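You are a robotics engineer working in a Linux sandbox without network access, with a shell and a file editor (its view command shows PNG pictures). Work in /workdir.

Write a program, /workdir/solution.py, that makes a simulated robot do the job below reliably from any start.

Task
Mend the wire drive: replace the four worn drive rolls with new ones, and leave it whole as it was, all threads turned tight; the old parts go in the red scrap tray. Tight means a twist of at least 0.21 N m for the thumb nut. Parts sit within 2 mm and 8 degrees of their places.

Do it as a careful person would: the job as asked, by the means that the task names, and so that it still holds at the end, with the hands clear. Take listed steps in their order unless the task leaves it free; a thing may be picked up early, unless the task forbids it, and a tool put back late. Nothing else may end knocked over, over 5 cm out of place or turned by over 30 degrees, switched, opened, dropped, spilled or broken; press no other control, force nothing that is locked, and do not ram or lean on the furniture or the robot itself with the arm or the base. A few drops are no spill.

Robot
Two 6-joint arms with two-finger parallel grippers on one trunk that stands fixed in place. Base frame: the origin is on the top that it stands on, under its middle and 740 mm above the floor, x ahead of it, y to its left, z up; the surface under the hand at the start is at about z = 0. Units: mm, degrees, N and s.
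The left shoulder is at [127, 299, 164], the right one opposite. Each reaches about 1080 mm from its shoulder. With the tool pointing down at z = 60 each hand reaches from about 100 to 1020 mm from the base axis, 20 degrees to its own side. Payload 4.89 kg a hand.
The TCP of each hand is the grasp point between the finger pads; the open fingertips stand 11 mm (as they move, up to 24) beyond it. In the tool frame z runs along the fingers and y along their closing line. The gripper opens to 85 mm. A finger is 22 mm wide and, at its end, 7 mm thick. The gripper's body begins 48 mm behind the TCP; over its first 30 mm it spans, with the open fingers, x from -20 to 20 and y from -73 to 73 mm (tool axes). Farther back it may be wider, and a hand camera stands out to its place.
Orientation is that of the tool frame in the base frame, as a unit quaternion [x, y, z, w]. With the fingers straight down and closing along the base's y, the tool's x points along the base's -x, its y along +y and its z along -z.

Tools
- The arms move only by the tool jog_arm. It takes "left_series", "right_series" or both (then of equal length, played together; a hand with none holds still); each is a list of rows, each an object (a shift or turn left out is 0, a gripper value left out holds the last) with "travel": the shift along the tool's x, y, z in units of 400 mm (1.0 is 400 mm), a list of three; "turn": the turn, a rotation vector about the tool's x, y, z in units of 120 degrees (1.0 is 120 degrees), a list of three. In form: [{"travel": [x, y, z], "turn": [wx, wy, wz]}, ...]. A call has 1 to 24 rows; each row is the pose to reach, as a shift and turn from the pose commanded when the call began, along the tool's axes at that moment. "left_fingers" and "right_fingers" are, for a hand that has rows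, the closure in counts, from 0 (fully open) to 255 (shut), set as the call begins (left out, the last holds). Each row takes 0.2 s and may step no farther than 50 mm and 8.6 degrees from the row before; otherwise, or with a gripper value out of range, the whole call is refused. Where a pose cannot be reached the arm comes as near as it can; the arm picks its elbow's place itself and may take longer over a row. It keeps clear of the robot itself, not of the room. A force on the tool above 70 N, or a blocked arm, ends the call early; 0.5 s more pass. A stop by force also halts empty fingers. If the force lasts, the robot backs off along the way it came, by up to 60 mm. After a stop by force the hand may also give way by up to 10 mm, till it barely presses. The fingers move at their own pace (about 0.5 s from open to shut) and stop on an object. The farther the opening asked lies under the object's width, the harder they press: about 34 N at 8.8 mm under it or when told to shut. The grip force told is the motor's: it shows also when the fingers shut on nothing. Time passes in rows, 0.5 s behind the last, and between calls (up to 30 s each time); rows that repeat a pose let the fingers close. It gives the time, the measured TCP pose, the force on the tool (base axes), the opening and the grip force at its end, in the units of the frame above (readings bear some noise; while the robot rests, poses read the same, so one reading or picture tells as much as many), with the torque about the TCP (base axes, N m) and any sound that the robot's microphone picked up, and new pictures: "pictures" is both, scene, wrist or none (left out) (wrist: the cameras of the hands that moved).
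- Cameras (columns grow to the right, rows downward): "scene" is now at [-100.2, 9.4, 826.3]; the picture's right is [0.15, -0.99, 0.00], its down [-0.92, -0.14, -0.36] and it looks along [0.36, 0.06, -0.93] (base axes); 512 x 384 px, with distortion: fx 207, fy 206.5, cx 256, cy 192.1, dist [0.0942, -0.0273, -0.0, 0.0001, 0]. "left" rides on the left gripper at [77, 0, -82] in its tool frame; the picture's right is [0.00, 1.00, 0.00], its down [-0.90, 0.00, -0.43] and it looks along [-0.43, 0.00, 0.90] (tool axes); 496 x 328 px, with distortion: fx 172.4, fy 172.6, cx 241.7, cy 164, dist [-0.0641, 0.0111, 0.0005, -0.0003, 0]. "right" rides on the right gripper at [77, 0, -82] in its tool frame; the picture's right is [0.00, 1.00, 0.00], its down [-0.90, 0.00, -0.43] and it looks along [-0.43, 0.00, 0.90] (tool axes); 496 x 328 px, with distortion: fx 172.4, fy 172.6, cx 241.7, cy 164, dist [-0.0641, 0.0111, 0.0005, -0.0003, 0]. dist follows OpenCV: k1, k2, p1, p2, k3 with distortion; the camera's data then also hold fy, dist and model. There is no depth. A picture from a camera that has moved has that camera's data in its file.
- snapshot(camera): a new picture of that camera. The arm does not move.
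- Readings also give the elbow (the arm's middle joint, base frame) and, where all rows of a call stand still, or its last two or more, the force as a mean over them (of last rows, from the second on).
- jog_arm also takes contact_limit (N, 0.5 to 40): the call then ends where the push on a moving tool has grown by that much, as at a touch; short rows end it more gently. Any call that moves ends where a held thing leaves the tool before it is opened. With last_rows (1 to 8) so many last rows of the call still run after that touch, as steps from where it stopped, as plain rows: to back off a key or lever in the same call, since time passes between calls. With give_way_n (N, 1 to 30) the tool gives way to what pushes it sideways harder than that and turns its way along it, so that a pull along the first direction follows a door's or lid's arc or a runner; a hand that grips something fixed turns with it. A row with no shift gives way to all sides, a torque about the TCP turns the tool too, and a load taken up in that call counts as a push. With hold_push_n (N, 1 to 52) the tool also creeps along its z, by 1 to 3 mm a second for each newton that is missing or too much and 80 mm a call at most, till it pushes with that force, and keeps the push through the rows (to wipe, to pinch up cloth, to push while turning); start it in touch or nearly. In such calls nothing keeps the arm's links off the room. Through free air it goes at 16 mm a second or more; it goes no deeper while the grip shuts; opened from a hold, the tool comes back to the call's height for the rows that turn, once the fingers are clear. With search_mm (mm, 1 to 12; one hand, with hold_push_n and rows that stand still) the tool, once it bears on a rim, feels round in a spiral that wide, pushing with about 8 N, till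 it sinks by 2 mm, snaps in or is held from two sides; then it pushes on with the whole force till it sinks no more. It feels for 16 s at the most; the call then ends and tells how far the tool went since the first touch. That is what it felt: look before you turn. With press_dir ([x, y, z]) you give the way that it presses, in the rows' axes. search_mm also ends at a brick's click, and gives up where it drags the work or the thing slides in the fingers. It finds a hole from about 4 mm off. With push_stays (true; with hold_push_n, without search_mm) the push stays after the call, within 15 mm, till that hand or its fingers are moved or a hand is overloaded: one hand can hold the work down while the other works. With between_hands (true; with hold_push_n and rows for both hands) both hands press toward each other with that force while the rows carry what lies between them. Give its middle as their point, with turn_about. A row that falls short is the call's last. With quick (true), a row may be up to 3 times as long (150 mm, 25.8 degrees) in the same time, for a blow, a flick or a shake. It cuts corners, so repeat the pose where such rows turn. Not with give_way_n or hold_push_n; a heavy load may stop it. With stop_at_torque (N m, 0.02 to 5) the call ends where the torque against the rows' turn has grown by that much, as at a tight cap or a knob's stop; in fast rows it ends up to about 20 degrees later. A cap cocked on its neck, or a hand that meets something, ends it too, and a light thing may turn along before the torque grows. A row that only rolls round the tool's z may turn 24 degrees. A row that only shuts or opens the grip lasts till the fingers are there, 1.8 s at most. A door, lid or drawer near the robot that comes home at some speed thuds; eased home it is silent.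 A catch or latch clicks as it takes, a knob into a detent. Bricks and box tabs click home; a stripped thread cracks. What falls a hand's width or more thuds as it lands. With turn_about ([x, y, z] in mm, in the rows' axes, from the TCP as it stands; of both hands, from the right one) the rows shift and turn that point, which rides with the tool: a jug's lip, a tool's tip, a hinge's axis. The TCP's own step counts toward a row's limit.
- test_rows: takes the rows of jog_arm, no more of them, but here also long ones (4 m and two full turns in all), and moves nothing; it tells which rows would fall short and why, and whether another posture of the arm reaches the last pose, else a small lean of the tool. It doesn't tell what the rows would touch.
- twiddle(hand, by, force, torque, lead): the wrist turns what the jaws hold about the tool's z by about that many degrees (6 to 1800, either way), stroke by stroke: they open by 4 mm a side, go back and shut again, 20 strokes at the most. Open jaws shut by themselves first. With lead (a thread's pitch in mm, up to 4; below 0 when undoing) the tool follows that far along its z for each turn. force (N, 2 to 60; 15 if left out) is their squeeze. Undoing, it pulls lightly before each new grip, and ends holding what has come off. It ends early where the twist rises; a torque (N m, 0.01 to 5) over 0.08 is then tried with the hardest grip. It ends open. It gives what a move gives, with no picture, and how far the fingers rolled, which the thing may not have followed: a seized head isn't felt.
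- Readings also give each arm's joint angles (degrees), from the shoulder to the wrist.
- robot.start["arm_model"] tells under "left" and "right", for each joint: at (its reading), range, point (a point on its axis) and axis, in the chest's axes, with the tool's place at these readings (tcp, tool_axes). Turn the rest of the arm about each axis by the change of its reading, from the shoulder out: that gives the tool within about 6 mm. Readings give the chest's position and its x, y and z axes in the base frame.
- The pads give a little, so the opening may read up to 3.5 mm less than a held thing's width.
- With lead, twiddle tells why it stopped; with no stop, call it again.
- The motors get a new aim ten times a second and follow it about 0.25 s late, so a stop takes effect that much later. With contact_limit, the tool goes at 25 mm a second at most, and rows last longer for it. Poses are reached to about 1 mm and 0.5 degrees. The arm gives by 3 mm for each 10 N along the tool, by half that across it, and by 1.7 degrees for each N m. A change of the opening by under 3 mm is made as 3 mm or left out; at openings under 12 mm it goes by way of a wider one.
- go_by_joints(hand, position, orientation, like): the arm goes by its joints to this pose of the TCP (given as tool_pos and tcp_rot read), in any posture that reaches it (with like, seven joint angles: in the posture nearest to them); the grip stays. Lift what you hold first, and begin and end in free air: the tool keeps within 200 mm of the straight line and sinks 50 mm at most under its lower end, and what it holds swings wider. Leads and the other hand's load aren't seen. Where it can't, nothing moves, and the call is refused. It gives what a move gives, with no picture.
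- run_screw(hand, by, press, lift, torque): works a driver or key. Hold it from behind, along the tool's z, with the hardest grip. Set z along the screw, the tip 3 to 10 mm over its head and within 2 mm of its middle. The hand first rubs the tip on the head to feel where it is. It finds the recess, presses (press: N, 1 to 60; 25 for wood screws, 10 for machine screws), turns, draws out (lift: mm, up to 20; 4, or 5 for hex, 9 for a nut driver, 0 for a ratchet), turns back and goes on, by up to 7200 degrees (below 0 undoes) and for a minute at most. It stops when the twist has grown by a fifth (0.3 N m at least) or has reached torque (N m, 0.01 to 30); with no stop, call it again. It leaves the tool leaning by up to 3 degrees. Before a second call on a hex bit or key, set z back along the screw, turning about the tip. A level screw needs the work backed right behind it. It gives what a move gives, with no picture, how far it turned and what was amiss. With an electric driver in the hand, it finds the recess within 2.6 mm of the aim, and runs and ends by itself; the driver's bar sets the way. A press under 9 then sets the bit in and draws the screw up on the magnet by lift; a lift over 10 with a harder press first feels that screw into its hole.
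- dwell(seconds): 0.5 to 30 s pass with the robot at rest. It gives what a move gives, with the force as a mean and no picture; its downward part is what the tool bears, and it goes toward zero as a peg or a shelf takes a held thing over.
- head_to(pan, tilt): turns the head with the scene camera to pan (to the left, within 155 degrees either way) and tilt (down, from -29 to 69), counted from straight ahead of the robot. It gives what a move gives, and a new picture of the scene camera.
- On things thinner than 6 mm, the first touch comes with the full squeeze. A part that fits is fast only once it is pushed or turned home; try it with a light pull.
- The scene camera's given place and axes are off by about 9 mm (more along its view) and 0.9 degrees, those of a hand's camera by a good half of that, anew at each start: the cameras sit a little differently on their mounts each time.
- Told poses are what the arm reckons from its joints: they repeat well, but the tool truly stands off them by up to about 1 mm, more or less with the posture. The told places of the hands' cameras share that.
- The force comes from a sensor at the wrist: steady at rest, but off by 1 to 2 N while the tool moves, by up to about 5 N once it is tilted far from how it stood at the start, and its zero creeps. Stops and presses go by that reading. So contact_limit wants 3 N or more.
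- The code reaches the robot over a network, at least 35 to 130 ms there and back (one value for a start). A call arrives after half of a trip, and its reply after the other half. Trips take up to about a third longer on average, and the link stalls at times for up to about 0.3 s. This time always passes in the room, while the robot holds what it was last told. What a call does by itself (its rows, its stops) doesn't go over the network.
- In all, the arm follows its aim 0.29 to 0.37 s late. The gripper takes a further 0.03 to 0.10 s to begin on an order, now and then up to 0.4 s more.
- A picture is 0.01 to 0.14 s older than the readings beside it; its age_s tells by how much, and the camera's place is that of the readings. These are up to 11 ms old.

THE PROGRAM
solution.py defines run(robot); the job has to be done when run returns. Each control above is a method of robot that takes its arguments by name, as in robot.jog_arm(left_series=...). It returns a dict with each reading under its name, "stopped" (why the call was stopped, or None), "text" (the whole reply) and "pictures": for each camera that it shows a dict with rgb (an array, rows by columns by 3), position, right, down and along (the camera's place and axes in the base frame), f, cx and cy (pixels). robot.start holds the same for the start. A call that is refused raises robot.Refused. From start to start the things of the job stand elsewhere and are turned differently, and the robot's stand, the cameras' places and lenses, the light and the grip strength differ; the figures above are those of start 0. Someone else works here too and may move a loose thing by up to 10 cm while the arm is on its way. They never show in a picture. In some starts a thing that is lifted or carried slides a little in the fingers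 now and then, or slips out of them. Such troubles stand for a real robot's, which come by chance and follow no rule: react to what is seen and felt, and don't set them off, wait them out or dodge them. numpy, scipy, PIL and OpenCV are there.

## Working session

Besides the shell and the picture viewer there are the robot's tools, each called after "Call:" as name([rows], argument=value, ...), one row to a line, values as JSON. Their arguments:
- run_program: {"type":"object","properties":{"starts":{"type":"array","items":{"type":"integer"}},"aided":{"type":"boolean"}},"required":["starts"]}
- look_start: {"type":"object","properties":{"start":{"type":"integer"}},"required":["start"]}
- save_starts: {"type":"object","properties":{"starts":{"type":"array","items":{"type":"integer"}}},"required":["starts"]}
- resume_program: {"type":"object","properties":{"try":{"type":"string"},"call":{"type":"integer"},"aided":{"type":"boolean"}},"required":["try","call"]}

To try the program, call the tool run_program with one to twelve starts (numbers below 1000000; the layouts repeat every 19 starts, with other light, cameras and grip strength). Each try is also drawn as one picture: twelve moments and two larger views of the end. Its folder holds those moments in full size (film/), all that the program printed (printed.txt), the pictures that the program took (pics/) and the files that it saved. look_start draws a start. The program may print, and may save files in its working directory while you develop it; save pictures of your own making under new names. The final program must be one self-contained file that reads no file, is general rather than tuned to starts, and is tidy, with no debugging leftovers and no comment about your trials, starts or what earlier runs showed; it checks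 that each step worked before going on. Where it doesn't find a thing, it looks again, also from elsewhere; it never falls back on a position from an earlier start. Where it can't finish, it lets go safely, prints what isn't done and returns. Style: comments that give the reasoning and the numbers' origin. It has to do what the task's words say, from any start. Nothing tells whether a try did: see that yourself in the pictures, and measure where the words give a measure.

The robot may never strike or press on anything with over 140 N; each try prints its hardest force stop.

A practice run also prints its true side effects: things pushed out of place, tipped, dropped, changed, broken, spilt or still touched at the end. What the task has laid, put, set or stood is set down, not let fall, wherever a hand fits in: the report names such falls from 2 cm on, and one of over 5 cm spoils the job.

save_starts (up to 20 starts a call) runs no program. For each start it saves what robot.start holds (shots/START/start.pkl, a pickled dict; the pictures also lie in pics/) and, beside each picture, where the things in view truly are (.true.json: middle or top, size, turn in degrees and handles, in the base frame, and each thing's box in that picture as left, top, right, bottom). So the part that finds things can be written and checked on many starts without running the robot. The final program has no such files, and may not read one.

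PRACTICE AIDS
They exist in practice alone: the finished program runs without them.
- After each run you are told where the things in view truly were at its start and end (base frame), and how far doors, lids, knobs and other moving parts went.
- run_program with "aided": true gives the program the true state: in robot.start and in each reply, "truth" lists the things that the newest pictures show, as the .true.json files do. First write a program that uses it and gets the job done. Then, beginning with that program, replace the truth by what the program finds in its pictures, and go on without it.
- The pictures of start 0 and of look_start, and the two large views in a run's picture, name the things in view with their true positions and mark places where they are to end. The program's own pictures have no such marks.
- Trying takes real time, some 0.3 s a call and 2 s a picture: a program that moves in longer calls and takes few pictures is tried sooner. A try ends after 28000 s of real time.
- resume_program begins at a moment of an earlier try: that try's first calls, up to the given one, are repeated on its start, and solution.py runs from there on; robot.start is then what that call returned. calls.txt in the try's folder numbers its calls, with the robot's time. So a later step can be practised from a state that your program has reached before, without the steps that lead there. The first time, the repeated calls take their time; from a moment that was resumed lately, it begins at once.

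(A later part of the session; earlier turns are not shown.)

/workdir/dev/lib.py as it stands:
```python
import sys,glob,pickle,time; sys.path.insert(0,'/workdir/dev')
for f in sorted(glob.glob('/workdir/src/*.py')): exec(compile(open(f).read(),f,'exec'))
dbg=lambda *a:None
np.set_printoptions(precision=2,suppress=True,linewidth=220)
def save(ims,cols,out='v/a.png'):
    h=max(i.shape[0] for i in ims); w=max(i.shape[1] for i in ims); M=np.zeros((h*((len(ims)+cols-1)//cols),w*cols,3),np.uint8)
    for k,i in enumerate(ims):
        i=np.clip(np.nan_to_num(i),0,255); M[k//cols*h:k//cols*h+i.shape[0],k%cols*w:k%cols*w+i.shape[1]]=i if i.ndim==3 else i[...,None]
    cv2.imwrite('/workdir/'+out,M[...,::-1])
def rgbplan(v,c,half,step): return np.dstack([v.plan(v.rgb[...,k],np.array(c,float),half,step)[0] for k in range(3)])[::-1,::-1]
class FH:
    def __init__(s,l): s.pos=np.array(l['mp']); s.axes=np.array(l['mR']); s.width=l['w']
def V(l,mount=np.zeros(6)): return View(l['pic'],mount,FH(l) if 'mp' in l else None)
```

```bash
cd /workdir && cat src/dd_stray.py src/e_move.py
```

```text
def outline_of(kind):
    """Points round a part, and their outward normals."""
    normals = polygon(20, 1.)
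    if kind is not PLATE:
        return normals * kind.width / 2, normals
    sides = np.roll(PLATE_CORNERS, -1, 0) - PLATE_CORNERS
    which = np.repeat(range(4), [3, 7, 3, 7])
    shares = np.concatenate([(np.arange(count) + .5) / count for count in (3, 7, 3, 7)])
    return PLATE_CORNERS[which] + shares[:, None] * sides[which], normals[5 * which]


def clear_of(points, places):
    return np.all([np.linalg.norm(points - place, axis=1) > 25 for place in places], 0)


class Matcher:
    """Finds a part however it lies, in views from several sides: by its colour inside its outline and edges on it."""

    def __init__(self, views, kind, room):
        self.views, self.kind, self.room, self.standing = views, kind, room, room.standing()
        self.likeness = [np.maximum(view.likeness(kind), (view.tint() < -.25) & (kind is NUT)) for view in views]
        self.edges = [view.edges() for view in views]
        for part, (view, likeness) in product(room.parts + room.seated(), zip(views, self.likeness)):
            if part.kind is kind:
                cv2.fillConvexPoly(likeness, np.int32(view.pixels(circle(middle(part), kind.width / 2)).round()), 0)

    def over_views(self, values, points):
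        """The mean over the views that see each point; one more, blank view favours what many of them see."""
        values = np.where([hidden(view.eye, points + 6 * UP, self.standing) for view in self.views], np.nan, values)
        return np.nansum(values, 0) / (np.isfinite(values).sum(0) + 1)

    def scores(self, centres, axes):
        kind = self.kind
        flat, outward = outline_of(kind)
        across, normal = axes[:, :, :2].transpose(0, 2, 1), axes[:, None, :, 2] * kind.rim / 2
        rim, out, tangent = centres[:, None] + flat @ across, outward @ across, outward[:, ::-1] * [-1, 1] @ across
        values = []
        for view, likeness, edges in zip(self.views, self.likeness, self.edges):
            eye = (view.eye - centres)[:, None] @ axes
            face = np.sign(eye[..., 2:]) * normal
            lift = -np.sign(((eye[..., :2] - flat) * outward).sum(-1, keepdims=True)) * face
            run = (view.pixels(rim + tangent) - view.pixels(rim)) @ [1, 1j]
            lines = [rim + lift] + [rim + face - 11 * out] * (kind in (NEW, WORN))
            edge = ndimage.map_coordinates(edges, np.moveaxis(view.pixels(np.array(lines)), -1, 0)[::-1], order=1)
            edge = np.average((edge * np.exp(-2j * np.angle(run))).real, 0, [2, 1][:len(lines)])
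            inside = view.sample(likeness, rim - 3 * out + lift / 2)
            # The root makes support all round worth more than a strong edge on one side.
            support = np.average(np.sqrt(np.nan_to_num(inside) * np.maximum(edge + .05, 0)), 1, abs(run) + 1e-9)
            values.append(np.where(np.isnan(inside).mean(1) < .6, support, np.nan))
        return self.over_views(values, centres) * self.odds(centres, axes[:, 2, 2], rim[:, ::5])

    def odds(self, centres, upright, rims):
        """A part doesn't sink into things, and needs one to lean on or to lie above the bench. Mostly it lies flat.
        On bare bench and in the tray nothing can be mistaken for it, and it may well have fallen onto its seat."""
        room, rims, reach, flat = self.room, rims.reshape(-1, 3), self.kind.length / 2 + 4, upright > .9999
        depth = -np.minimum(gaps(rims, self.standing), np.minimum(rims[:, 2] - 4, 0)).reshape(len(centres), -1)
        rests = (gaps(centres, room.boxes()) < reach) | (centres[:, 2] < reach) & (flat | (abs(upright) < .5))
        rests &= read_chart(room.familiar, centres) > 0
        likely = ((room.open_space(centres) > 10) | room.in_tray(centres, -15)) & (centres[:, 2] < 26)
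        for seat in set(SEATS[self.kind]) - set(room.fitted):
            likely |= room.on_seat(centres, seat) & flat
        return rests * (depth.mean(1) < 1.5) * np.where(flat, 1.08, 1) * np.where(likely, 1.7, 1)

    def best(self, near, half, tried=()):
        """The best match round a place, and its score. Poses are drawn where all views show the part's colour,
        half of them flat; the best are kept and shaken, less and less."""
        kind, random = self.kind, np.random.default_rng(0)
        if len(self.views) < 2:
            return 0., None
        points = random.uniform([*(near[:2] - half), 3], [*(near[:2] + half), 118], (600 * half, 3))
        votes = np.array([view.sample(like, points) for view, like in zip(self.views, self.likeness)])
        likely = np.nansum(votes, 0) > 1
        points = points[likely][self.over_views(votes[:, likely], points[likely]) > .4]
        if not len(points):
            return 0., None
        chances = (self.odds(points, 1, points) * clear_of(points, tried)) ** 5 + 1e-9
        found = []
        for leaning in (0, 1):
            centres = random.choice(points, 4000, p=chances / chances.sum()) + random.normal(0, [7, 7, 3], (4000, 3))
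            turns = Rotation.from_euler("xz", random.uniform(0, [90 * leaning, 360], (4000, 2)), degrees=True)
            for step in np.geomspace(kind.length / 12, .3, 11):
                scores = self.scores(centres, turns.as_matrix()) * clear_of(centres, tried)
                kept = np.argsort(-scores)[:int(min(50 * step, 150))]
                shift, twist = random.normal(0, step, (2, 900, 3)) * (np.arange(900) >= len(kept))[:, None]
                twist *= [2 * leaning / kind.width, 2 * leaning / kind.length, 2 / kind.length]
                drawn = np.resize(kept, 900)
                centres, turns = centres[drawn] + shift, turns[drawn] * Rotation.from_rotvec(twist)
            found.append((scores.max(), self.as_part(centres[0], turns[0].as_matrix())))
        return max(found, key=lambda match: match[0])

    def as_part(self, centre, axes):
        kind, normal = self.kind, self.top_side(centre, axes[:, 2])
        if abs(normal[2]) > .9999 and centre[2] < 16 and self.room.open_space(centre[None])[0] > kind.width / 2:
            # The match is good to 2 mm only, but the height of what lies flat on the bench is known.
            centre[2] = kind.height - kind.rim / 2 if normal[2] > 0 else kind.rim / 2
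        return Part(kind, centre + normal * kind.rim / 2, bearing(axes[:, 0] if kind is PLATE else normal), normal)

    def top_side(self, centre, normal):
        """A new roll has its red ring on top, and a nut its brass neck below. Other parts have two like faces."""
        kind = self.kind
        if kind in (WORN, PLATE):
            return normal * np.sign(normal[2])
        across, evidence = np.linalg.svd([normal])[2][1:], 0.
        for view in self.views:
            facing = (view.eye - centre) @ normal / np.linalg.norm(view.eye - centre)
            radius, out, mark = (14.7, 6, view.tint() > .1) if kind is NEW else (7, 10, view.tint() > -.15)
            ring = centre + np.sign(facing) * out * normal + polygon(16, radius) @ across
            seen = view.sample(mark, ring[~hidden(view.eye, ring, self.standing)])
            evidence += facing * np.nansum(seen - (.4 if kind is NEW else .8))
        return normal if evidence >= 0 else -normal


# Heights of the TCP at which a held part clears these.
OVER_DRIVE, OVER_LEAFLET = 165., 330.


def at(pose, point, z):
    return pose._replace(pos=np.array([*point[:2], z]))


def along_way(start, way, step):
    return (pose for a, b in zip([start] + way, way) for pose in line(a, b, step))


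class Mover:
    """Moves the working hand about the bench, and looks with its camera."""

    def __init__(self, robot):
        self.robot = robot
        self.hands = [Hand(robot, "left"), Hand(robot, "right")]
        self.hand = None
        self.room = Room(self.hands)

    def switch(self, hand):
        if hand is not self.hand:
            if self.hand:
                self.withdraw()
                self.hand.park()
            self.hand = hand
            hand.unpark()

    def withdraw(self):
        self.go(Pose(placed(self.room.drive, [0, 0, 300]), 0., 0.))
        self.hand.ready()

    def clearance(self, hand, poses, width, held=None, without=None):
        """The least room at some poses, from each of which the hand also has to be able to rise over the drive."""
        if not all(hand.in_range(pose) and hand.in_range(at(pose, pose.pos, OVER_DRIVE)) for pose in poses):
            return -np.inf
        return self.room.gap(np.vstack([hand.body(pose, width, held) for pose in poses]), hand, without)

    def ways(self, start, goal):
        """Straight, or up, over and down at one of three heights, with a detour at most."""
        detours = [self.room.drive.top, (start.pos[0], goal.pos[1]), (goal.pos[0], start.pos[1])]
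        halfway = Pose(None, (start.yaw + goal.yaw) / 2, 0.)
        heights = sorted({max(start.pos[2], goal.pos[2], z) for z in (0, OVER_DRIVE, OVER_LEAFLET)})
        return [[goal]] + [[at(start, start.pos, z), *via, at(goal, goal.pos, z), goal]
                           for z in heights for via in [[]] + [[at(halfway, point, z)] for point in detours]]

    def carrying_ways(self, start, goal):
        """A part that falls on an edge bounces away, while one that falls a little way onto the bench stays there.
        So it is best carried out of the drive by the nearest side, and then low round it."""
        kind, drive = self.hand.held.kind, self.room.drive
        low, high = sorted((start, goal), key=lambda pose: pose.pos[2])
        end, front, back = 148 + kind.length / 2, 72 + kind.width / 2, -126 - kind.width / 2
        along, across, _ = (high.pos - drive.top) @ turned([0, 0, drive.angle])
        corners = [placed(drive, [*xy, 0]) for xy in product((-end, end), (front, back))]
        ways = self.ways(start, goal)
        for out, side in product((0, 20, 45), range(3)):
            door = [(along, front + out), (-end - out, across), (end + out, across)][side]
            door = placed(drive, [*door, 0])
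            for via in [[]] + [[corner] for corner in corners]:
                way = [high, at(high, door, high.pos[2])] + [at(high, xy, low.pos[2]) for xy in [door] + via] + [low]
                ways.append(way[1:] if high is start else way[-2::-1])

        def risk(way):
            path = np.vstack([pose.pos + spine(kind, pose.yaw)[::3] for pose in along_way(start, way, 15.)])
            space = self.room.open_space(path) - kind.width / 2
            return path[:, 2] @ np.interp(space, [0, kind.width + 10], [5, 1])

        return sorted(ways, key=risk)

    def way_to(self, goal, width=None):
        """The best way that is clear, or None."""
        hand = self.hand
        start, goal, widest = hand.aim, hand.lapped(goal), max(hand.width, width or 0)

        def room_at(pose):
            return self.room.gap(hand.body(pose, widest, hand.held), hand) if hand.in_range(pose, 172) else -50.

        def is_clear(way, slack):
            # 10 mm to spare, but less next to an end that has less itself.
            return all(room_at(pose) + slack > min(10, *(room + .1 * apart(pose.pos, end.pos) for end, room in ends))
                       for pose in along_way(start, way, 10.)) and hand.reaches(way)

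        ends = [(pose, room_at(pose)) for pose in (start, goal)]
        ways = self.carrying_ways(start, goal) if hand.held else self.ways(start, goal)
        return next((way for slack, way in product((1, 8), ways) if is_clear(way, slack)), None)

    def go(self, goal, width=None):
        hand, way = self.hand, self.way_to(goal, width)
        dbg("  go", hand.side[0], [(*p.pos.round().astype(int).tolist(), round(p.yaw)) for p in way or [goal]], round(goal.tilt))  #D
        if not way:
            raise Trouble("there is no clear way")
        for pose in way:
            if pose is way[-1] or np.linalg.norm(pose.pos - hand.aim.pos) + abs(pose.yaw - hand.aim.yaw) > 1:
                hand.move(pose, width=width)
                hand.trim()

    def go_to_first(self, poses):
        """Go to the first of some poses that has room round it, with empty fingers opened out of the picture."""
        hand = self.hand
        for pose in poses:
            if self.clearance(hand, [pose], 85, hand.held) > 10 and hand.reaches([at(pose, pose.pos, 200), pose]):
                with suppress(Trouble):
                    self.go(pose, None if hand.held else 85)
                    return True
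        return False

    def over(self, point, z, yaw):
        """The pose that puts the camera straight above a point."""
        return self.hand.lapped(Pose(np.array([*point[:2], z]) + CAMERA_ASIDE * level(yaw), yaw, 0.))

    def look(self, centre, half=200):
        view = self.hand.view()
        self.room.note(view, centre, half, self.hand.held)
        self.room.chart(view)
        dbg("  parts", [(p.kind.name[0], *p.top[:2].round().astype(int).tolist(), round(p.angle)) for p in self.room.parts])  #D
        return view

    def look_from_all_sides(self, point, distance, z):
        views = []
        for side in np.array([-135, -45, 45, 135]) * (1 if self.hand.aim.yaw < 0 else -1):
            tries = product((z, z + 40, z + 90), (distance, distance / 2), (side, side - 30, side + 30))
            if self.go_to_first(self.over(point - back * level(yaw), height, yaw) for height, back, yaw in tries):
                views.append(self.hand.view())
                self.room.chart(views[-1])
        return views

    def survey(self, enough):
        """Look over the bench from four high places, and from more till enough is found."""
        spots = (-200, 0), (0, 110), (250, 50), (150, -170), (-120, -150), (-200, 130), (400, -50), (250, 160)
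        for count, xy in enumerate(spots, 1):
            spot = placed(self.room.drive, [*xy, 0])
            if self.go_to_first(self.over(spot, 320, yaw) for yaw in (0, 90, -90, 180)):
                self.look(spot, 380)
            if count >= 4 and enough():
                return True
        return False

    def get_bearings(self):
        for hand in self.hands:
            hand.park()
        for pan in (0, 30, -30):
            scene = View(self.robot.head_to(pan=pan, tilt=66)["pictures"]["scene"])
            seen = find_rectangle(scene, PLATE, [350, 0, PLATE_TOP], 500)
            if seen:
                break
        else:
            raise Trouble("the wire drive isn't to be seen")
        LOG.append(dict(side="scene", pic=scene.picture, tag="scene"))  #D
        room = self.room
        room.place_drive(seen)
        for hand in self.hands:
            self.switch(hand)
            if not any(self.calibrate_hand(z) for z in (160, 180, 200)):
                raise Trouble(f"the {hand.side} camera could not be calibrated")
        # The scene camera is off by more than the hands' are now: turn it till it shows the plate where they do.
        rays = [(part.top - scene.eye) @ scene.axes for part in (seen, room.drive)]
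        scene.remount(np.append(np.zeros(3), np.degrees(np.cross(*rays) / (rays[0] @ rays[1]))))
        room.place_furniture(scene, room.drive)
        self.survey(lambda: len(room.all(NEW)) >= 4 and room.all(TRAY))

    def calibrate_hand(self, z):
        """Views from two heights and with the wrist turned all ways tell the camera's errors from the plate's place."""
        hand, drive = self.hand, self.room.drive
        self.go(self.over(drive.top, 300, drive.angle - 90))
        views = [hand.view()]
        drive = find_rectangle(views[0], PLATE, drive.top, 250) or drive
        for along, turn in hand.sign * np.array([(-72, 90), (-72, 0), (72, 0), (72, -90), (0, -180)]):
            self.go(self.over(placed(drive, [along, 0, 0]), z, drive.angle - 90 + turn))
            views.append(hand.view())
        found = calibrate(views, drive)
        if found:
            hand.mount, hand.drive = found
            self.room.place_drive(hand.drive)
        return bool(found)
```

```bash
cd /workdir && cat src/f_grip.py
```

```text
# The look before a grip is taken from this far above it: the fingers are then higher than anything loose.
HOVER = 50.
# A part is carried with its underside this high: just clear of the tray's rim.
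CARRY = 41.
# A part is lowered till it bears, by this much more at most than it should need.
OVERRUN = 12.


def grip_pose(part, yaw, tilt=0.):
    """The part's side is to meet the pads 5 mm from their tips. A leaning pad dips one corner, so the part goes
    towards that corner, and the pad is raised by as much as it still dips."""
    cos, sin = unit(tilt)
    aside = 6 * sin / cos
    dip = 5 * cos + (FINGER_HALF - abs(aside)) * abs(sin) - 5
    # Where the part slopes from one finger to the other, both have to get down to its lower side.
    slope = abs(part.normal @ level(yaw + 90)) * part.kind.width / 2
    spot = middle(part) + abs(part.normal[2]) * (part.kind.rim / 2 - 4 + dip - slope) * UP
    return Pose(spot - tool_axes(yaw, tilt) @ [aside, 0, GRIP_HEIGHT + 4], yaw, tilt)


class Handler(Mover):
    """Grips loose parts and sets them down."""

    def __init__(self, robot):
        super().__init__(robot)
        self.failures = []
        self.astray = None
        self.plate_turn = 0.

    def lose(self, kind, point, why):
        self.astray = kind, point
        return Trouble(f"the {kind.name} {why}")

    @contextmanager
    def attempt(self, pose):
        """A pose at which trouble comes up is remembered, so that the next try goes another way."""
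        self.failures.append((self.hand, pose))
        yield
        self.failures.pop()

    def bad_record(self, hand, pose):
        """A cost for each failure at the same place, the higher the more alike the poses are."""
        return sum(40 * (hand is other) + 40 * (pose.tilt == tilt) + 100 * (abs(wrap(pose.yaw - yaw, 180)) < 25)
                   for other, (pos, yaw, tilt) in self.failures if np.linalg.norm(pose.pos - pos) < 30)

    def locate(self, kind, near):
        """The part of a kind that is nearest to a place. Worn rolls count only outside the tray."""
        def wanted():
            return [part for part in self.room.all(kind) if kind is not WORN or not self.room.in_tray(part.top)]

        if wanted() or self.survey(wanted):
            return min(wanted(), key=lambda part: apart(part.top, near))
        raise Trouble("the scrap tray isn't to be seen") if kind is TRAY else self.lose(kind, near, "isn't to be seen")

    def choose_grip(self, part, turn=None):
        """Switch to the best hand for a part and give its pose. Where there is room that is upright, and with the
        part's angle at turn from the yaw, so that it can be fitted without being gripped anew."""
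        kind, options = part.kind, []
        twists = np.arange(0, 360, 180 if kind is PLATE else 15)
        for hand, tilt, twist in product(self.hands, (0, 15, -15, 30, -30, 45, -45), twists):
            yaw = part.angle - (turn or 0) + twist
            # Across a part that leans, the fingers have to close level.
            if kind is not PLATE and abs(part.normal @ level(yaw + 90)) > .2:
                continue
            pose = hand.lapped(grip_pose(part, yaw, tilt))
            room = self.clearance(hand, [backed(pose, by) for by in (0, 20, HOVER)], kind.opening, without=part)
            if room > -4:
                indirect = turn is not None and (tilt or (kind.period and twist % kind.period))
                cost = (100 * bool(indirect) + abs(tilt) + 50 * (hand is not self.hand) + self.bad_record(hand, pose)
                        + 3 * max(15 - room, 0) + 50 * max(2 - room, 0) + abs(pose.yaw - self.hand.aim.yaw) / 10)
                options.append((cost, hand, pose))
        for cost, hand, pose in sorted(options, key=lambda option: option[0]):
            self.switch(hand)
            way = [raised(hand.aim, 100), raised(pose, 150), raised(pose, -3)]
            if hand.reaches(way) and self.way_to(backed(pose, HOVER), kind.opening):
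                dbg("  grip", hand.side, round(cost), pose.pos, round(pose.yaw), pose.tilt, len(options))  #D
                return pose
            dbg("  unreachable", hand.side, round(cost), pose.pos, round(pose.yaw), pose.tilt)  #D
        self.room.forget(part)
        raise self.lose(kind, part.top, "lies where no hand gets round it")

    def drag(self, part):
        """Press on a part with nearly shut fingers and draw it into the open: the pads hold better than the bench."""
        kind, room, width, options = part.kind, self.room, part.kind.length / 4, []

        def space(shift):
            spaces = [room.open_space(middle(part) + spine(kind, part.angle) + shift * t) for t in (.25, .5, .75, 1)]
            return np.mean(spaces) + np.min(spaces, 1).mean()

        shift = max((60 * level(angle) for angle in range(0, 360, 30)), key=space)
        touch = middle(part) + np.interp(abs(part.normal[2]), [0, .5], [kind.width, kind.rim]) / 2 * UP
        for hand, tilt, yaw in product(self.hands, (0, 20, -20, 40, -40), part.angle + np.arange(0, 360, 30)):
            tip = tool_axes(yaw, tilt) @ [FINGER_HALF * np.sign(tilt), 0, finger_reach(width)]
            start, end = (hand.lapped(Pose(touch - tip + shift * t, yaw, tilt)) for t in (.15, 1))
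            spare = self.clearance(hand, [backed(start, HOVER), start, end], width)
            if spare > -2 and abs(end.yaw - start.yaw) < 1:
                options.append((abs(tilt) + 30 * (hand is not self.hand) - 5 * min(spare, 12), hand, start, end))
        for _, hand, start, end in sorted(options, key=lambda option: option[0]):
            self.switch(hand)
            if hand.reaches([raised(start, 150), start, end]) and self.way_to(backed(start, HOVER), width):
                self.go(backed(start, HOVER), width)
                if hand.move(backed(start, -OVERRUN), 3, contact_limit=4):
                    dbg("  drag", hand.pos - start.pos, shift, round(start.yaw), start.tilt)  #D
                    hand.move(at(hand.aim, end.pos, hand.pos[2]), 3, hold_push_n=7, contact_limit=25)
                    hand.sync()
                return

    def pick(self, kind, near, turn=0.):
        """Pick a loose part up. It may have been moved since it was seen, so the grip rests on a last close look."""
        for _ in range(8):
            part = self.locate(kind, near)
            rough = self.choose_grip(part, turn)
            hand = self.hand
            self.go(backed(rough, HOVER), kind.opening)
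            part = self.confirm(part)
            if not part:
                continue
            pose = self.choose_grip(part, turn)
            if self.hand is hand and apart(pose.pos, rough.pos) < 10 and abs(pose.yaw - rough.yaw) < 12:
                self.go(backed(pose, HOVER - 20))
                self.grasp(part, pose)
                self.inspect_grip(bore=kind is NEW)
                hand.move(raised(pose, CARRY), 15)
                return
        raise Trouble(f"the {kind.name} could not be pinned down")

    def confirm(self, part):
        """Look at a part from where the hand is. Gives it as measured, or None if it isn't there."""
        view = self.look(part.top)
        there = [other for other in self.room.all(part.kind) if apart(other.top, part.top) < 24]
        if not there:
            return None
        self.room.forget(there[0])
        exact = measure(view, there[0])
        if exact:
            self.room.add(exact)
        return exact

    def grasp(self, part, pose):
        hand, kind = self.hand, part.kind
        with self.attempt(pose):
            if hand.move(pose, 4, contact_limit=6) and hand.pos[2] > pose.pos[2] + 2.5:
                raise Trouble(f"the fingers met something on their way round the {kind.name}")
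            # 10 mm under the part's width gives the full squeeze; the pads then give by up to 3.5 mm.
            hand.fingers(kind.width - 10)
            dbg("  grasp", kind.name, hand.pos - pose.pos, hand.width)  #D
            if abs(hand.width - kind.width) > 4.5:
                raise Trouble(f"the fingers did not close on the {kind.name}")
        self.hold(part)

    def hold(self, part):
        hand = self.hand
        offset = (part.top - hand.pos) @ hand.axes * [1, 0, 1]
        turn = part.angle - hand.yaw
        if part.kind is PLATE:
            # The plate looks the same from both ends, so only how it was last let go tells which way round it is.
            turn = 180. * round((self.room.drive.angle + self.plate_turn - hand.yaw) / 180)
        hand.held = Held(part.kind, offset, turn, wrap(hand.aim.tilt - lean(part, hand.yaw)))
        self.room.forget(part)

    def inspect_grip(self, bore=False):
        """Measure the part in the fingers, and give how far it is from where it was taken to be.
        A roll's bore shows its angle only over the bare bench."""
        hand, held = self.hand, self.hand.held
        normal = -tool_axes(hand.yaw, hand.tilt - held.tilt)[:, 2]
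        guess = Part(held.kind, hand.pos + hand.axes @ held.offset, hand.yaw + held.turn, normal)
        part = measure(hand.view(), guess, hand.yaw, loose=True)
        if not part:
            return np.inf
        turn = part.angle - hand.yaw if bore else held.turn
        hand.held = Held(held.kind, (part.top - hand.pos) @ hand.axes, turn, hand.tilt - lean(part, hand.yaw))
        dbg("  held", hand.held.offset, round(wrap(turn, held.kind.period or 360), 2), round(hand.held.tilt, 2), "moved", hand.held.offset - held.offset)  #D
        return np.linalg.norm(hand.held.offset - held.offset)

    def pose_for(self, part, yaw):
        """The pose that brings the held part to a place."""
        held = self.hand.held
        tilt = wrap(held.tilt + lean(part, yaw))
        return self.hand.lapped(Pose(part.top - tool_axes(yaw, tilt) @ held.offset, yaw, tilt))

    def end_hold(self):
        held, self.hand.held = self.hand.held, None
        if held.kind is PLATE:
            self.plate_turn = self.hand.yaw + held.turn - self.room.drive.angle
        return held.kind

    def release(self, rise=HOVER):
        hand = self.hand
        hand.fingers(self.end_hold().width + 8)
        hand.move(raised(hand.aim, rise), 15)

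    def lower(self, part, yaw):
        """Lower the held part to a place, till it bears."""
        hand, pose = self.hand, self.pose_for(part, yaw)
        self.go(raised(pose, CARRY))
        with self.attempt(pose):
            if not hand.move(raised(pose, 8), 5, contact_limit=8):
                hand.move(raised(pose, -OVERRUN), 1.5, contact_limit=6)
            dbg("  set down", hand.pos - pose.pos, round(pose.tilt))  #D
            if hand.pos[2] > pose.pos[2] + 12:
                raise Trouble(f"something lies where the {part.kind.name} was to go")

    def set_down(self, part, yaw):
        self.lower(part, yaw)
        self.room.add(part._replace(angle=yaw + self.hand.held.turn))
        self.release()

    def next_lie(self, spot, yaw):
        """How the held part is to be laid on a spot (flat or on its rim), and the grip that follows. The hand can
        lean by 45 degrees either way, and each new grip brings the part that much nearer to upright."""
        kind, tilt = self.hand.held.kind, self.hand.held.tilt
        quarters, sense = round(abs(tilt) / 92), np.sign(tilt)
        normal = -tool_axes(yaw, -90 * quarters * sense)[:, 2]
        z = (kind.height - kind.rim / 2, kind.width / 2, kind.rim / 2)[quarters]
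        part = Part(kind, np.array([*spot[:2], z]) + normal * kind.rim / 2, yaw, normal)
        return part, grip_pose(part, yaw, sense * max(abs(tilt) - 90 * quarters - 45, -45) if quarters else 0.)

    def free_spot(self):
        """Bare bench near the hand and the drive, with room to grip this part and its neighbours from any side.
        If possible it leaves a lane round the drive, for the parts that are still to be carried."""
        hand, kind, drive = self.hand, self.hand.held.kind, self.room.drive
        for margin, lane, turn in (50, 90, 45), (35, 70, 30), (25, 25, 15):
            options = [hand.lapped(Pose(spot, angle + half, 0.)) for angle in drive.angle + np.arange(0, 180, turn)
                       for spot in self.room.bare_spots(kind, angle, margin, lane) for half in (0, 180)]
            options.sort(key=lambda o: apart(o.pos, drive.top) + apart(o.pos, hand.pos) + abs(o.yaw - hand.aim.yaw) / 5)
            for spot, yaw, _ in options:
                part, regrip = self.next_lie(spot, yaw)
                poses = [self.pose_for(part, yaw), regrip]
                if self.bad_record(hand, poses[0]) > 40 or self.clearance(hand, poses, kind.opening) < margin / 3:
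                    continue
                way = [raised(pose, z) for pose in poses for z in (130, -OVERRUN)]
                if hand.reaches(way) and self.way_to(raised(poses[0], CARRY)):
                    return spot, yaw
        raise Trouble(f"there is no free spot for the {kind.name}")

    def go_to_free_spot(self):
        """Things may have been moved meanwhile, so the spot is chosen again after a look from close by."""
        spot, yaw = self.free_spot()
        for _ in range(3):
            self.go(raised(self.pose_for(self.next_lie(spot, yaw)[0], yaw), CARRY))
            self.look(spot)
            planned = spot
            spot, yaw = self.free_spot()
            if apart(spot, planned) < 70:
                break
        return spot, yaw

    def put_aside(self):
        """Set the held part down upright on the bench, and see that it stays so. Gives where."""
        hand, kind = self.hand, self.hand.held.kind
        spot, yaw = self.go_to_free_spot()
        part, regrip = self.next_lie(spot, yaw)
        self.astray = kind, spot
        if part.normal[2] < .5:
            self.lower(part, yaw)
            self.release(8)
            hand.move(raised(regrip, 10))
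            self.grasp(part, regrip)
            hand.move(raised(regrip, CARRY), 15)
            return self.put_aside()
        self.set_down(part, yaw)
        self.go(raised(regrip, HOVER))
        if not self.confirm(part):
            raise Trouble(f"the {kind.name} doesn't lie as it was set down")
        self.astray, self.failures = None, []
        return spot

    def search(self, kind, near):
        """Find a part that has gone astray, however it lies. Gives it or None, and the close views of it.

        The likeliest places get a close look, first round where it was lost and then all over the bench. A part in
        the open scores over 0.68. One on the drive scores little more than what only looks like it, so it is
        taken only when nothing better turns up."""
        room, tried, matches = self.room, [], [(.55, None, [])]
        room.parts = [part for part in room.parts if not kind is part.kind is PLATE]
        around = (0, 130), (-230, 0), (230, 0), (0, -170), (400, -120), (400, 120), (-200, 200), (-250, -220)
        for spot in [near] + [placed(room.drive, [*xy, 0]) for xy in around]:
            from_afar = Matcher(self.look_from_all_sides(spot, 110, 220), kind, room)
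            for _ in range(3):
                score, suspect = from_afar.best(spot, 230, tried)
                if score < .45:
                    break
                place = middle(suspect)
                tried.append(place)
                views = self.look_from_all_sides(place, 90, place[2] + 50 + kind.length / 2.7)
                score, part = Matcher(views, kind, room).best(place, int(25 + kind.length / 6))
                dbg("  suspect", place, "->", round(score, 2), part and (middle(part), part.normal))  #D
                if score > .68:
                    return part, views
                matches.append((score, part, views))
        return max(matches, key=lambda match: match[0])[1:]
```

```bash
cd /workdir && cat src/g_job.py
```

```text
# How far over its seat a part first meets the pins or studs, and how far the nut then goes down its thread.
ENTRY = {NEW: 20., WORN: 20., PLATE: 19., NUT: 3.5}
THREAD_LENGTH = 7.7
# The 0.21 N m asked for, and a margin for the sensor.
TIGHT = .25
ATTEMPTS = 12


class Job(Handler):
    """The steps of the job. Each can be begun again after trouble, and goes on from what is done of it."""

    def __init__(self, robot):
        super().__init__(robot)
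        self.shaft_angles = {}

    def seated(self, kind, seat):
        drive = self.hand.drive
        return Part(kind, placed(drive, seat), self.shaft_angles.get(seat, drive.angle))

    def work_yaw(self, kind):
        """The fingers close across the plate, but along it on a roll, where the other roll is in the way."""
        hand, drive = self.hand, self.hand.drive
        if kind is PLATE and hand.held:
            return hand.lapped(Pose(drive.top, drive.angle - hand.held.turn, 0.)).yaw
        poses = [hand.lapped(Pose(drive.top, drive.angle + turn - 90 * (kind is not PLATE), 0.)) for turn in (0, 180)]
        return min((pose.yaw for pose in poses if hand.in_range(pose, 140)), key=lambda yaw: abs(yaw - hand.aim.yaw))

    def take_off(self, seat):
        kind = self.room.fitted[seat]
        part = self.seated(kind, seat)
        pose = grip_pose(part, self.work_yaw(kind))
        self.go(raised(pose, 35), kind.opening)
        self.grasp(part, pose)
        del self.room.fitted[seat]
        self.draw_out(pose, ENTRY[kind] + 12)

    def draw_out(self, pose, by):
        hand, kind = self.hand, self.hand.held.kind
        if hand.move(backed(pose, by), 4, contact_limit=20):
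            with self.attempt(pose):
                hand.move(pose, 4, contact_limit=6)
                self.release()
                raise self.lose(kind, pose.pos, "sticks")

    def reach_round(self, nut):
        pose = grip_pose(nut, self.work_yaw(NUT))
        self.go(raised(pose, 25), NUT.opening)
        if self.hand.move(pose, 4, contact_limit=6):
            raise Trouble("the fingers met something on their way round the thumb nut")

    def unscrew(self, seat, high=0.):
        hand, nut = self.hand, self.seated(NUT, seat)
        self.reach_round(nut._replace(top=nut.top + high * UP))
        # A call makes some 900 degrees, and the nut is on by about 2200.
        if not any("come off" in hand.twiddle(by=-1800, force=20, lead=-THREAD_PITCH, torque=.6) for _ in range(5)):
            raise Trouble("the thumb nut does not come off")
        self.room.fitted.pop(seat, None)
        self.hold(nut._replace(top=hand.pos - GRIP_HEIGHT * UP))
        hand.fingers(NUT.width - 10)
        hand.move(raised(hand.aim, 10), 6)

    def remove(self, seat):
        if seat in self.room.fitted:
            (self.unscrew if seat in NUT_SEATS else self.take_off)(seat)
        if self.hand.held:
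            self.put_aside()

    def look_at_shafts(self):
        """Each roll seat, with a view from above its pair."""
        hand = self.hand
        for seats in ROLL_SEATS[:2], ROLL_SEATS[2:]:
            self.go(self.over(placed(hand.drive, np.mean(seats, 0)), 160, hand.drive.angle - 90), 85)
            yield from product(seats, [hand.view()])

    def read_shafts(self):
        """Seen from straight above, the shafts' hexagons shine against the rust of the worn rolls."""
        for seat, view in self.look_at_shafts():
            self.shaft_angles[seat] = hex_angle(view, placed(self.hand.drive, seat), 1)
        dbg("  shafts", np.array(list(self.shaft_angles.values())))  #D

    def is_on_seat(self, view, kind, seat):
        part = self.seated(kind, seat)
        seen = measure(view, part, self.hand.yaw, loose=True)
        return seen and np.linalg.norm(seen.top - part.top) < 3

    def check_rolls(self):
        """A last look at all four before the plate hides them."""
        if self.hand.held:
            self.put_aside()
        for seat in [seat for seat, view in self.look_at_shafts() if not self.is_on_seat(view, NEW, seat)]:
            self.room.fitted.pop(seat, None)
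            self.fit(NEW, seat)

    def check_tray(self):
        """Look into the tray, wherever it has got to."""
        for _ in range(4):
            tray = self.locate(TRAY, self.hand.pos)
            tries = product((150, 200, 260), sorted(wrap(tray.angle + np.arange(4) * 90), key=abs))
            self.go_to_first(self.over(tray.top - 32 * level(yaw), z, yaw) for z, yaw in tries)
            self.room.forget(tray)
            self.look(tray.top)
            if any(apart(now.top, tray.top) < 25 for now in self.room.all(TRAY)):
                return
        raise Trouble("the scrap tray could not be pinned down")

    def tray_spots(self, hand):
        """Free places in the tray, each with a yaw at which a hand gets there. Four that leave room for each other
        come first. Close to its own base the hand has to lean, and sets the roll down edge first."""
        tray = self.locate(TRAY, hand.pos)
        corners, others = product((32, -32), (28, -28)), product(range(-52, 53, 13), range(-32, 33, 16))
        for tilt, xy in [*product((0, 12, -12, 24, -24), corners), *product((0, 20, -20), others)]:
            top = placed(tray, [*xy, TRAY_FLOOR + unit(abs(tilt)) @ [WORN.height, WORN.width / 2]])
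            if gaps([top * [1, 1, 0]], self.room.boxes(hand))[0] < WORN.width / 2 + 5:
                continue
            for yaw in sorted(tray.angle + np.arange(0, 360, 45), key=lambda yaw: abs(wrap(yaw - self.hand.aim.yaw))):
                pose = hand.lapped(backed(Pose(top, yaw, tilt), GRIP_HEIGHT))
                if self.clearance(hand, [pose, raised(pose, CARRY)], WORN.width + 8) > 5:
                    yield Part(WORN, top, 0., -tool_axes(yaw, tilt)[:, 2]), pose.yaw

    def put_in_tray(self):
        """The tray may be moved while the hand is on its way, so its floor is looked for on arrival."""
        hand = self.hand
        # Either face of a worn roll may be up.
        hand.held = Held(WORN, GRIP_HEIGHT * UP, 0., wrap(hand.held.tilt, 180))
        for roll, yaw in self.tray_spots(hand):
            pose = self.pose_for(roll, yaw)
            if hand.reaches([raised(pose, 100), pose]):
                self.go(raised(pose, CARRY))
                view = hand.view()
                floor = [p for p in circle([*roll.top[:2], TRAY_FLOOR], 28) if not view.holds(p, hand.held)]
                dbg("  floor", len(floor), floor and view.mean(view.red, np.array(floor)))  #D
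                if floor and view.mean(view.red, np.array(floor)) > .6:
                    self.set_down(roll, yaw)
                return self.check_tray()
        self.put_aside()

    def scrap(self, seat):
        """Bring the worn roll from a seat to the tray, where those of the seats before it are to lie too."""
        room = self.room
        for _ in range(6):
            if self.hand.held and abs(wrap(self.hand.held.tilt, 180)) > 20:
                self.put_aside()
            if not self.hand.held:
                scrapped = sum(room.in_tray(part.top) for part in room.all(WORN))
                if room.fitted.get(seat) is not WORN and scrapped > ROLL_SEATS.index(seat):
                    return
                self.switch(max(self.hands, key=lambda hand: (any(self.tray_spots(hand)), hand is self.hand)))
                self.take_off(seat) if room.fitted.get(seat) is WORN else self.pick(WORN, self.hand.pos)
            self.put_in_tray()
        raise Trouble("the worn roll could not be put in the tray")

    def bring(self, kind, seat):
        """Fetch a part and hold it over its seat. One that sits askew in the fingers is set down and gripped anew."""
        near = self.put_aside() if self.hand.held else placed(self.room.drive, seat)
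        for _ in range(5):
            turn = self.seated(kind, seat).angle - self.work_yaw(kind)
            self.pick(kind, near, turn)
            hand = self.hand
            # The guide tubes beside the rolls leave the fingers 9 degrees either way.
            if abs(hand.held.tilt) < 4 and (kind is not NEW or abs(wrap(turn - hand.held.turn, 60)) < 9):
                self.go(raised(self.pose_for(self.seated(kind, seat), self.work_yaw(kind)), ENTRY[kind] + 12))
                # A nut has no mark to tell its height by, so any slide of it is too much.
                if self.inspect_grip() < (1.2 if kind is NUT else 6) and abs(hand.held.tilt) < 4:
                    return
            near = self.put_aside()
        raise Trouble(f"the {kind.name} could not be gripped squarely")

    def lower_onto(self, seat):
        """Lower the held part onto its pins or stud; where it stays high, try again a little to each side."""
        hand, kind = self.hand, self.hand.held.kind
        part, yaw = self.seated(kind, seat), self.work_yaw(kind)
        yaw += wrap(part.angle - hand.held.turn - yaw, kind.period) if kind.period else 0.
        swing = {NEW: 5., PLATE: .5, NUT: 0.}[kind]
        misses = [(0, 0, 0), (0, 0, swing), (0, 0, -swing)] + [(*xy, 0) for xy in [*polygon(4, 1.5), *polygon(8, 3)]]
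        for dx, dy, turn in misses:
            pose = self.pose_for(part._replace(top=part.top + [dx, dy, 0]), yaw + turn)
            hand.move(raised(pose, ENTRY[kind] + 4), 10)
            hand.trim()
            hand.move(raised(pose, -4), 1.2, contact_limit=5)
            high = hand.pos[2] - pose.pos[2]
            dbg("  seat", kind.name, (round(float(dx), 1), round(float(dy), 1), turn), hand.pos - pose.pos, round(hand.yaw - pose.yaw, 2))  #D
            if 1.5 < high < {NEW: 10.5, PLATE: 16, NUT: 0}[kind]:
                wiggle = [Pose(raised(pose, high).pos + .7 * level(a), pose.yaw + swing * unit(a)[1], pose.tilt)
                          for a in range(30, 720, 45)]
                hand.play(wiggle + [raised(pose, high)] * 2, hold_push_n=6)
                hand.sync()
                high = hand.pos[2] - pose.pos[2]
                dbg("  wiggled", hand.pos - pose.pos)  #D
            # A roll that is half way down its hexagon can't miss any more.
            if high < (5 if kind is NEW else 1.7):
                return
            hand.move(raised(pose, ENTRY[kind] + 4), 6)
            self.inspect_grip()
        raise Trouble(f"the {kind.name} does not go onto its seat")

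    def fit(self, kind, seat):
        self.bring(kind, seat)
        self.lower_onto(seat)
        hand = self.hand
        hand.play([hand.aim] * 5, hold_push_n=12)
        hand.sync()
        self.release()
        if not self.is_on_seat(hand.view(), kind, seat):
            raise self.lose(kind, hand.pos, "doesn't sit in its place")
        self.room.fitted[seat] = kind

    def screw_on(self, seat):
        """Run a nut down till it is tight. One that ends too high has gone on cocked, and is taken off again."""
        if seat not in self.room.fitted:
            start = (*seat[:2], seat[2] + THREAD_LENGTH)
            self.bring(NUT, start)
            self.lower_onto(start)
            self.room.fitted[seat] = self.end_hold()
        hand, nut = self.hand, self.seated(NUT, seat)
        if hand.width > NUT.width + 5:
            self.reach_round(nut)
        for _ in range(4):
            if hand.twiddle(by=1800, force=20, lead=THREAD_PITCH, torque=.35):
                break
        twist = self.try_twist(nut)
        hand.move(raised(hand.aim, 30), 15)
        # The camera looks from the side, so each millimetre too high shows as 0.7 mm off the stud.
        seen = measure(hand.view(), nut)
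        dbg("  nut", round(twist, 3), seen and seen.top - nut.top)  #D
        if not seen:
            del self.room.fitted[seat]
            raise self.lose(NUT, nut.top, "is not on its stud")
        if apart(seen.top, nut.top) > 1.8:
            self.unscrew(seat)
            raise Trouble("the thumb nut does not go down to the plate")
        if twist < TIGHT:
            raise Trouble("the thumb nut is not tight")

    def try_twist(self, nut):
        """Turn the nut on in small steps, and give the twist that it bears, as read with the wrist at rest."""
        hand = self.hand
        pose = grip_pose(nut, self.work_yaw(NUT) + 15)
        hand.move(pose, width=NUT.opening)
        zero = hand.twist
        # Under the full squeeze the reading jitters; three quarters of it are enough for this twist.
        hand.fingers(NUT.width - 6.5)
        for turn in range(2, 42, 2):
            hand.move(pose._replace(yaw=pose.yaw - turn))
            twist = hand.twist - zero
            dbg("  twist", round(twist, 3), hand.width)  #D
            if twist > TIGHT:
                break
        hand.fingers(NUT.opening)
        return twist

    def retrieve(self):
        """Take up the part that has gone astray, unless it is a worn roll that has landed in the tray."""
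        kind, near = self.astray
        part, views = self.search(kind, near)
        dbg("  stray", kind.name, part and (middle(part), part.normal))  #D
        for view in views:
            self.room.note(view, part.top, 120, None)
        if part:
            self.room.add(part)
            if kind is not WORN or not self.room.in_tray(middle(part), -12):
                self.room.forget(part)
                self.astray = kind, part.top
                self.take_up(part)
        self.astray = None

    def take_up(self, part):
        # A nut that has fallen onto a stud may have caught its thread.
        for seat in NUT_SEATS:
            if part.kind is NUT and self.room.on_seat(middle(part), seat):
                return self.unscrew(seat, part.top[2] - seat[2])
        try:
            pose = self.choose_grip(part)
        except Trouble:
            if middle(part)[2] < 15 + part.kind.length / 4:
                self.drag(part)
            raise
        self.go(backed(pose, HOVER), part.kind.opening)
        self.grasp(part, pose)
        self.draw_out(pose, CARRY)

    def back_off(self):
        """After trouble: note whether the part has slipped out, and rise clear of whatever is round the fingers."""
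        hand = self.hand
        hand.read(self.robot.dwell(seconds=1))
        hand.sync()
        if hand.has_lost_hold():
            self.astray = self.end_hold(), hand.pos
        elif hand.held:
            self.astray = None
        if not hand.held:
            hand.fingers(min(hand.width + 8, 85))
        if hand.pos[2] < 170:
            hand.move(backed(hand.aim, 45), 5, contact_limit=15)

    def persist(self, step, *arguments):
        for attempt in range(1, ATTEMPTS + 1):
            dbg("STEP", step.__name__, arguments, round(self.hand.reply["time"]))  #D
            TAG[0] = step.__name__  #D
            try:
                if attempt > 1:
                    self.back_off()
                if self.astray:
                    self.retrieve()
                return step(*arguments)
            except (Trouble, self.robot.Refused) as trouble:
                print(f"Try {attempt}: {trouble}.")
                dbg("TROUBLE", trouble, self.hand.pos, round(self.hand.reply["time"], 1))  #D
                if attempt == ATTEMPTS:
                    raise

    def steps(self):
        """The job in its order: what each step is called, and how it is done."""
        return [*(("thumb nut off", self.remove, seat) for seat in NUT_SEATS),
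                ("keeper plate off", self.remove, PLATE_SEAT),
                ("look at the shafts", self.read_shafts),
                ("look into the tray", self.check_tray),
                *(("worn roll into the tray", self.scrap, seat) for seat in ROLL_SEATS),
                *(("new roll on", self.fit, NEW, seat) for seat in ROLL_SEATS),
                ("look at the new rolls", self.check_rolls),
                ("keeper plate on", self.fit, PLATE, PLATE_SEAT),
                *(("thumb nut on", self.screw_on, seat) for seat in NUT_SEATS),
                ("look into the tray", self.check_tray),
                ("count the worn rolls", self.scrap, ROLL_SEATS[-1]),
                ("stand clear", self.withdraw)]

    def let_go(self):
        """Lower the held part onto whatever is under it, and open the fingers."""
        hand = self.hand
        hand.move(raised(hand.aim, -hand.pos[2]), 4, contact_limit=6)
        self.release()

    def give_up(self):
        for step in self.back_off, self.put_aside, self.let_go, self.withdraw:
            if self.hand and (self.hand.held or step in (self.back_off, self.withdraw)):
                with suppress(Trouble, self.robot.Refused):
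                    step()


def run(robot):
    job = Job(robot)
    to_do = list(job.steps())
    try:
        job.get_bearings()
        while to_do:
            job.persist(*to_do[0][1:])
            del to_do[0]
        print("Done.")
    except (Trouble, robot.Refused) as trouble:
        job.give_up()
        print(f"Stopped: {trouble}. Not done:", ", ".join(name for name, *_ in to_do))
```

```bash
cd /workdir && cat dev/sim.py build.sh dev/f.sh dev/debug.py dev/drops.py; dev/f.sh 022_6 30,80 200
```

```text
exec(open('/workdir/dev/lib.py').read())
from cases import cases
KIND={k.name:k for k in (NEW,WORN,NUT,PLATE,TRAY)}
BARE={};LOG=[];TAG=['']
class FR:
    start=pickle.load(open('/workdir/shots/0/start.pkl','rb'))
def job_of(c,bare=False):
    j=Job(FR); r=j.room
    r.place_drive(Part(PLATE,*c['drive'])); r.fitted={s:KIND[k] for s,k in c['fitted'].items()}
    for k in ('walls','leaflet'):
        if k in c['fixed']: r.fixed[k]=[Box(*b) for b in c['fixed'][k]]
    r.parts=[Part(KIND[k],t,a) for k,t,a in c['parts']]
    for h in j.hands: h.reaches=lambda way:True; h.drive=r.drive
    j.switch=lambda h:setattr(j,'hand',h)
    j.hand=j.hands[c['far'][0]['side']=='right']
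    if bare and c['run'] in BARE: r.bare,r.familiar=BARE[c['run']]
    elif bare:
        for l in pickle.load(open(f"/workdir/runs/{c['run']}/log.pkl",'rb'))[13:40]: r.chart(V(l,l['mount']))
        BARE[c["run"]]=r.bare,r.familiar
    if bare:
        for l in c['far']+c['close']: r.chart(V(l,l['mount']))
    return j
import re
def nums(s): return [float(x) for x in re.findall(r'-?\d+\.?\d*',s.replace('float64',''))]
def job_at(run,line,side):
    d='/workdir/runs/'+run.replace('_','_start'); T=open(d+'/dbg.txt').readlines()[:line]; L=pickle.load(open(d+'/log.pkl','rb'))
    last=lambda k:[l for l in T if l.strip().startswith(k)][-1]
    j=Job(FR); r=j.room; c=nums(last('calibrate')); r.place_drive(Part(PLATE,np.array([*c[6:8],95.]),c[8]))
    global find_leaflet; keep=find_leaflet; find_leaflet=lambda *a:np.array(nums(last('leaflet'))[:3]); r.place_furniture(V(L[0]),r.drive); find_leaflet=keep
    K={k[0]:v for k,v in KIND.items()}
    r.parts=[Part(K[k],np.array([x,y,K[k].height]),a) for k,x,y,a in eval(last('parts').split('parts')[1])]
    for l in L[13:int(nums(last('pic'))[0])+1][:40]: r.chart(V(l,l['mount']))
    for h in j.hands: h.reaches=lambda way:True; h.drive=r.drive
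    j.switch=lambda h:setattr(j,'hand',h); j.hand=j.hands[side=='r']; j.L=L
    return j
#!/bin/bash
# build.sh dev|final
cd /workdir
if [ "$1" = final ]; then cat src/*.py | grep -v '#D$' > solution.py; else cat src/*.py dev/debug.py $2 > solution.py; fi
python -c "import ast;ast.parse(open('solution.py').read())" && wc -l solution.py
if [ "$1" = final ]; then python dev/lint.py all; else python dev/lint.py; fi
#!/bin/bash
# f.sh RUN_START from,to [width]
sed -n "$2p" /workdir/runs/${1/_/_start}/dbg.txt | grep -v "^  parts\|^  pic" | sed 's/np.float64//g;s/array//g;s/Kind(name=\([^,]*\),[^)]*)/\1/;s/  */ /g' | cut -c1-${3:-150}


import pickle, traceback
np.set_printoptions(precision=2, suppress=True, linewidth=200)
LOG, TAG, LAST = [], ["start"], {}
def dbg(*a):
    with open('dbg.txt', 'a') as f: print(*a, file=f)
def log(hand, reply):
    LOG.append(dict(tag=TAG[0], side=hand.side, pic=reply['pictures'][hand.side], mp=hand.pos, mR=hand.axes, w=hand.width, truth=reply.get('truth'), mount=hand.mount, t=reply.get('time')))
    near = [(t['name'][:5], t['centre'], t.get('yaw'), t.get('size')) for t in reply.get('truth') or [] if 'centre' in t and np.linalg.norm(hand.pos - t['centre']) < 40]
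    dbg("  pic", len(LOG) - 1, hand.pos, near or "")
_print = print
def print(*a, **k):
    if k or not str(a[0]).startswith("Try "): _print(*[x[:90] if isinstance(x, str) and not k and len(a) > 1 else x for x in a], **k)
_run = run
def run(robot):
    try: _run(robot)
    except Exception: dbg(traceback.format_exc()); print(traceback.format_exc()[-300:])
    pickle.dump(LOG, open('log.pkl', 'wb'))

# practice only: opens the fingers now and then during a carry
RNG = np.random.default_rng()
_play, BUDGET = Hand.play, {("remove", PLATE): 1, ("remove", NUT): 0, ("scrap", WORN): 1, ("fit", NEW): 1, ("fit", PLATE): 1, ("screw_on", NUT): 1}
def dropping_play(self, poses, width=None, **options):
    key = self.held and (TAG[0], self.held.kind)
    if self.held and width is None and not options and BUDGET.get(key) and min(poses[-1].pos[2], self.aim.pos[2]) > 110:
        if RNG.random() < (P_HIGH if apart(poses[-1].pos, self.aim.pos) > 20 else P_LOW):
            BUDGET[key] -= 1
            share = RNG.random()
            cut = Pose(*(a + (b - a) * share for a, b in zip(self.aim, poses[-1])))
            held, self.held = self.held, None
            _play(self, line(self.aim, cut))
            _play(self, line(cut, poses[-1], 25)[:1] * 2, held.kind.width + 8)
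            _play(self, [raised(self.aim, 20)])
            _play(self, [self.aim], held.kind.width - 10)
            self.held = held
            dbg("DROP", held.kind.name, cut.pos)
            raise Trouble("practice drop")
    return _play(self, poses, width, **options)
Hand.play = dropping_play
P_HIGH, P_LOW = .6, .1

 go r [(377, -80, 320, 0)] 0
 go r [(267, 120, 320, 0)] 0
 go r [(251, 293, 320, -90)] 0
 go r [(470, 193, 320, -90)] 0
STEP remove ((-92, 0, 113.0),) 108
 go r [(300, 28, 151, 0)] 0
 twiddle [300.4 28.1 129.6] 44.9 None tion: [0.1, -0.1, 164.0] | chest axes: [[1.0, 0.0, 0.0], [0.0, 1.0, 0.0], [0.0, 0.0, 1.0]] | head pan, tilt: [0.0, 66.0] | fingers rolled: -920.0 | strokes: 6
 twiddle [300.1 28.4 132. ] 44.9 None tion: [0.1, -0.1, 164.0] | chest axes: [[1.0, 0.0, 0.0], [0.0, 1.0, 0.0], [0.0, 0.0, 1.0]] | head pan, tilt: [0.0, 66.0] | fingers rolled: -720.0 | strokes: 5
 twiddle [299.8 27.8 138.2] 29.9 it has come off its thread and is still held [0.0, 1.0, 0.0], [0.0, 0.0, 1.0]] | head pan, tilt: [0.0, 66.0] | fingers rolled: -540.0 | strokes: 4 | stopped: it has co
 go r [(168, 28, 148, 200), (168, 28, 72, 200), (214, 283, 72, 200), (125, 265, 72, 180)] 0
 go r [(125, 265, 72, 180)] 0
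 set down [0.33 0.3 0. ] 0
 go r [(125, 265, 81, 180)] 0
 measure thumb nut [125.99 265.34 18. 0. -0. ] 0.81
STEP remove ((92, 0, 113.0),) 312
 go r [(300, 212, 151, 180)] 0
 twiddle [300. 212.3 129.3] 44.9 None tion: [0.1, -0.1, 164.0] | chest axes: [[1.0, 0.0, 0.0], [0.0, 1.0, 0.0], [0.0, 0.0, 1.0]] | head pan, tilt: [0.0, 66.0] | fingers rolled: -930.0 | strokes: 6
 twiddle [300.3 212. 131.9] 44.9 None tion: [0.1, -0.1, 164.0] | chest axes: [[1.0, 0.0, 0.0], [0.0, 1.0, 0.0], [0.0, 0.0, 1.0]] | head pan, tilt: [0.0, 66.0] | fingers rolled: -720.0 | strokes: 5
 twiddle [300.3 212.1 139. ] 29.9 it has come off its thread and is still held [0.0, 1.0, 0.0], [0.0, 0.0, 1.0]] | head pan, tilt: [0.0, 66.0] | fingers rolled: -540.0 | strokes: 4 | stopped: it has c
 go r [(194, 212, 149, 210), (194, 212, 72, 210), (214, 283, 72, 210), (365, 385, 72, 180)] 0
 go r [(365, 385, 72, 180)] 0
 set down [0.14 0.3 0.6 ] 0
 go r [(365, 385, 81, 180)] 0
 measure thumb nut [365.29 385.4 18. 0. -0. ] 0.82
STEP remove ((0, 0, 95.0),) 521
 go r [(365, 385, 143, 180), (300, 120, 143, 90), (300, 120, 143, 90)] 0
 grasp keeper plate [-0.11 0.84 0.7 ] 55.9
TROUBLE there is no free spot for the keeper plate [299.5 120.1 139.4] 534.3
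STEP remove ((0, 0, 95.0),) 534
TROUBLE there is no free spot for the keeper plate [299.8 119.9 184. ] 540.0
STEP remove ((0, 0, 95.0),) 540
TROUBLE there is no free spot for the keeper plate [299.9 120. 183.9] 542.7
STEP remove ((0, 0, 95.0),) 543
TROUBLE there is no free spot for the keeper plate [299.9 120. 183.9] 545.3
STEP remove ((0, 0, 95.0),) 545
```

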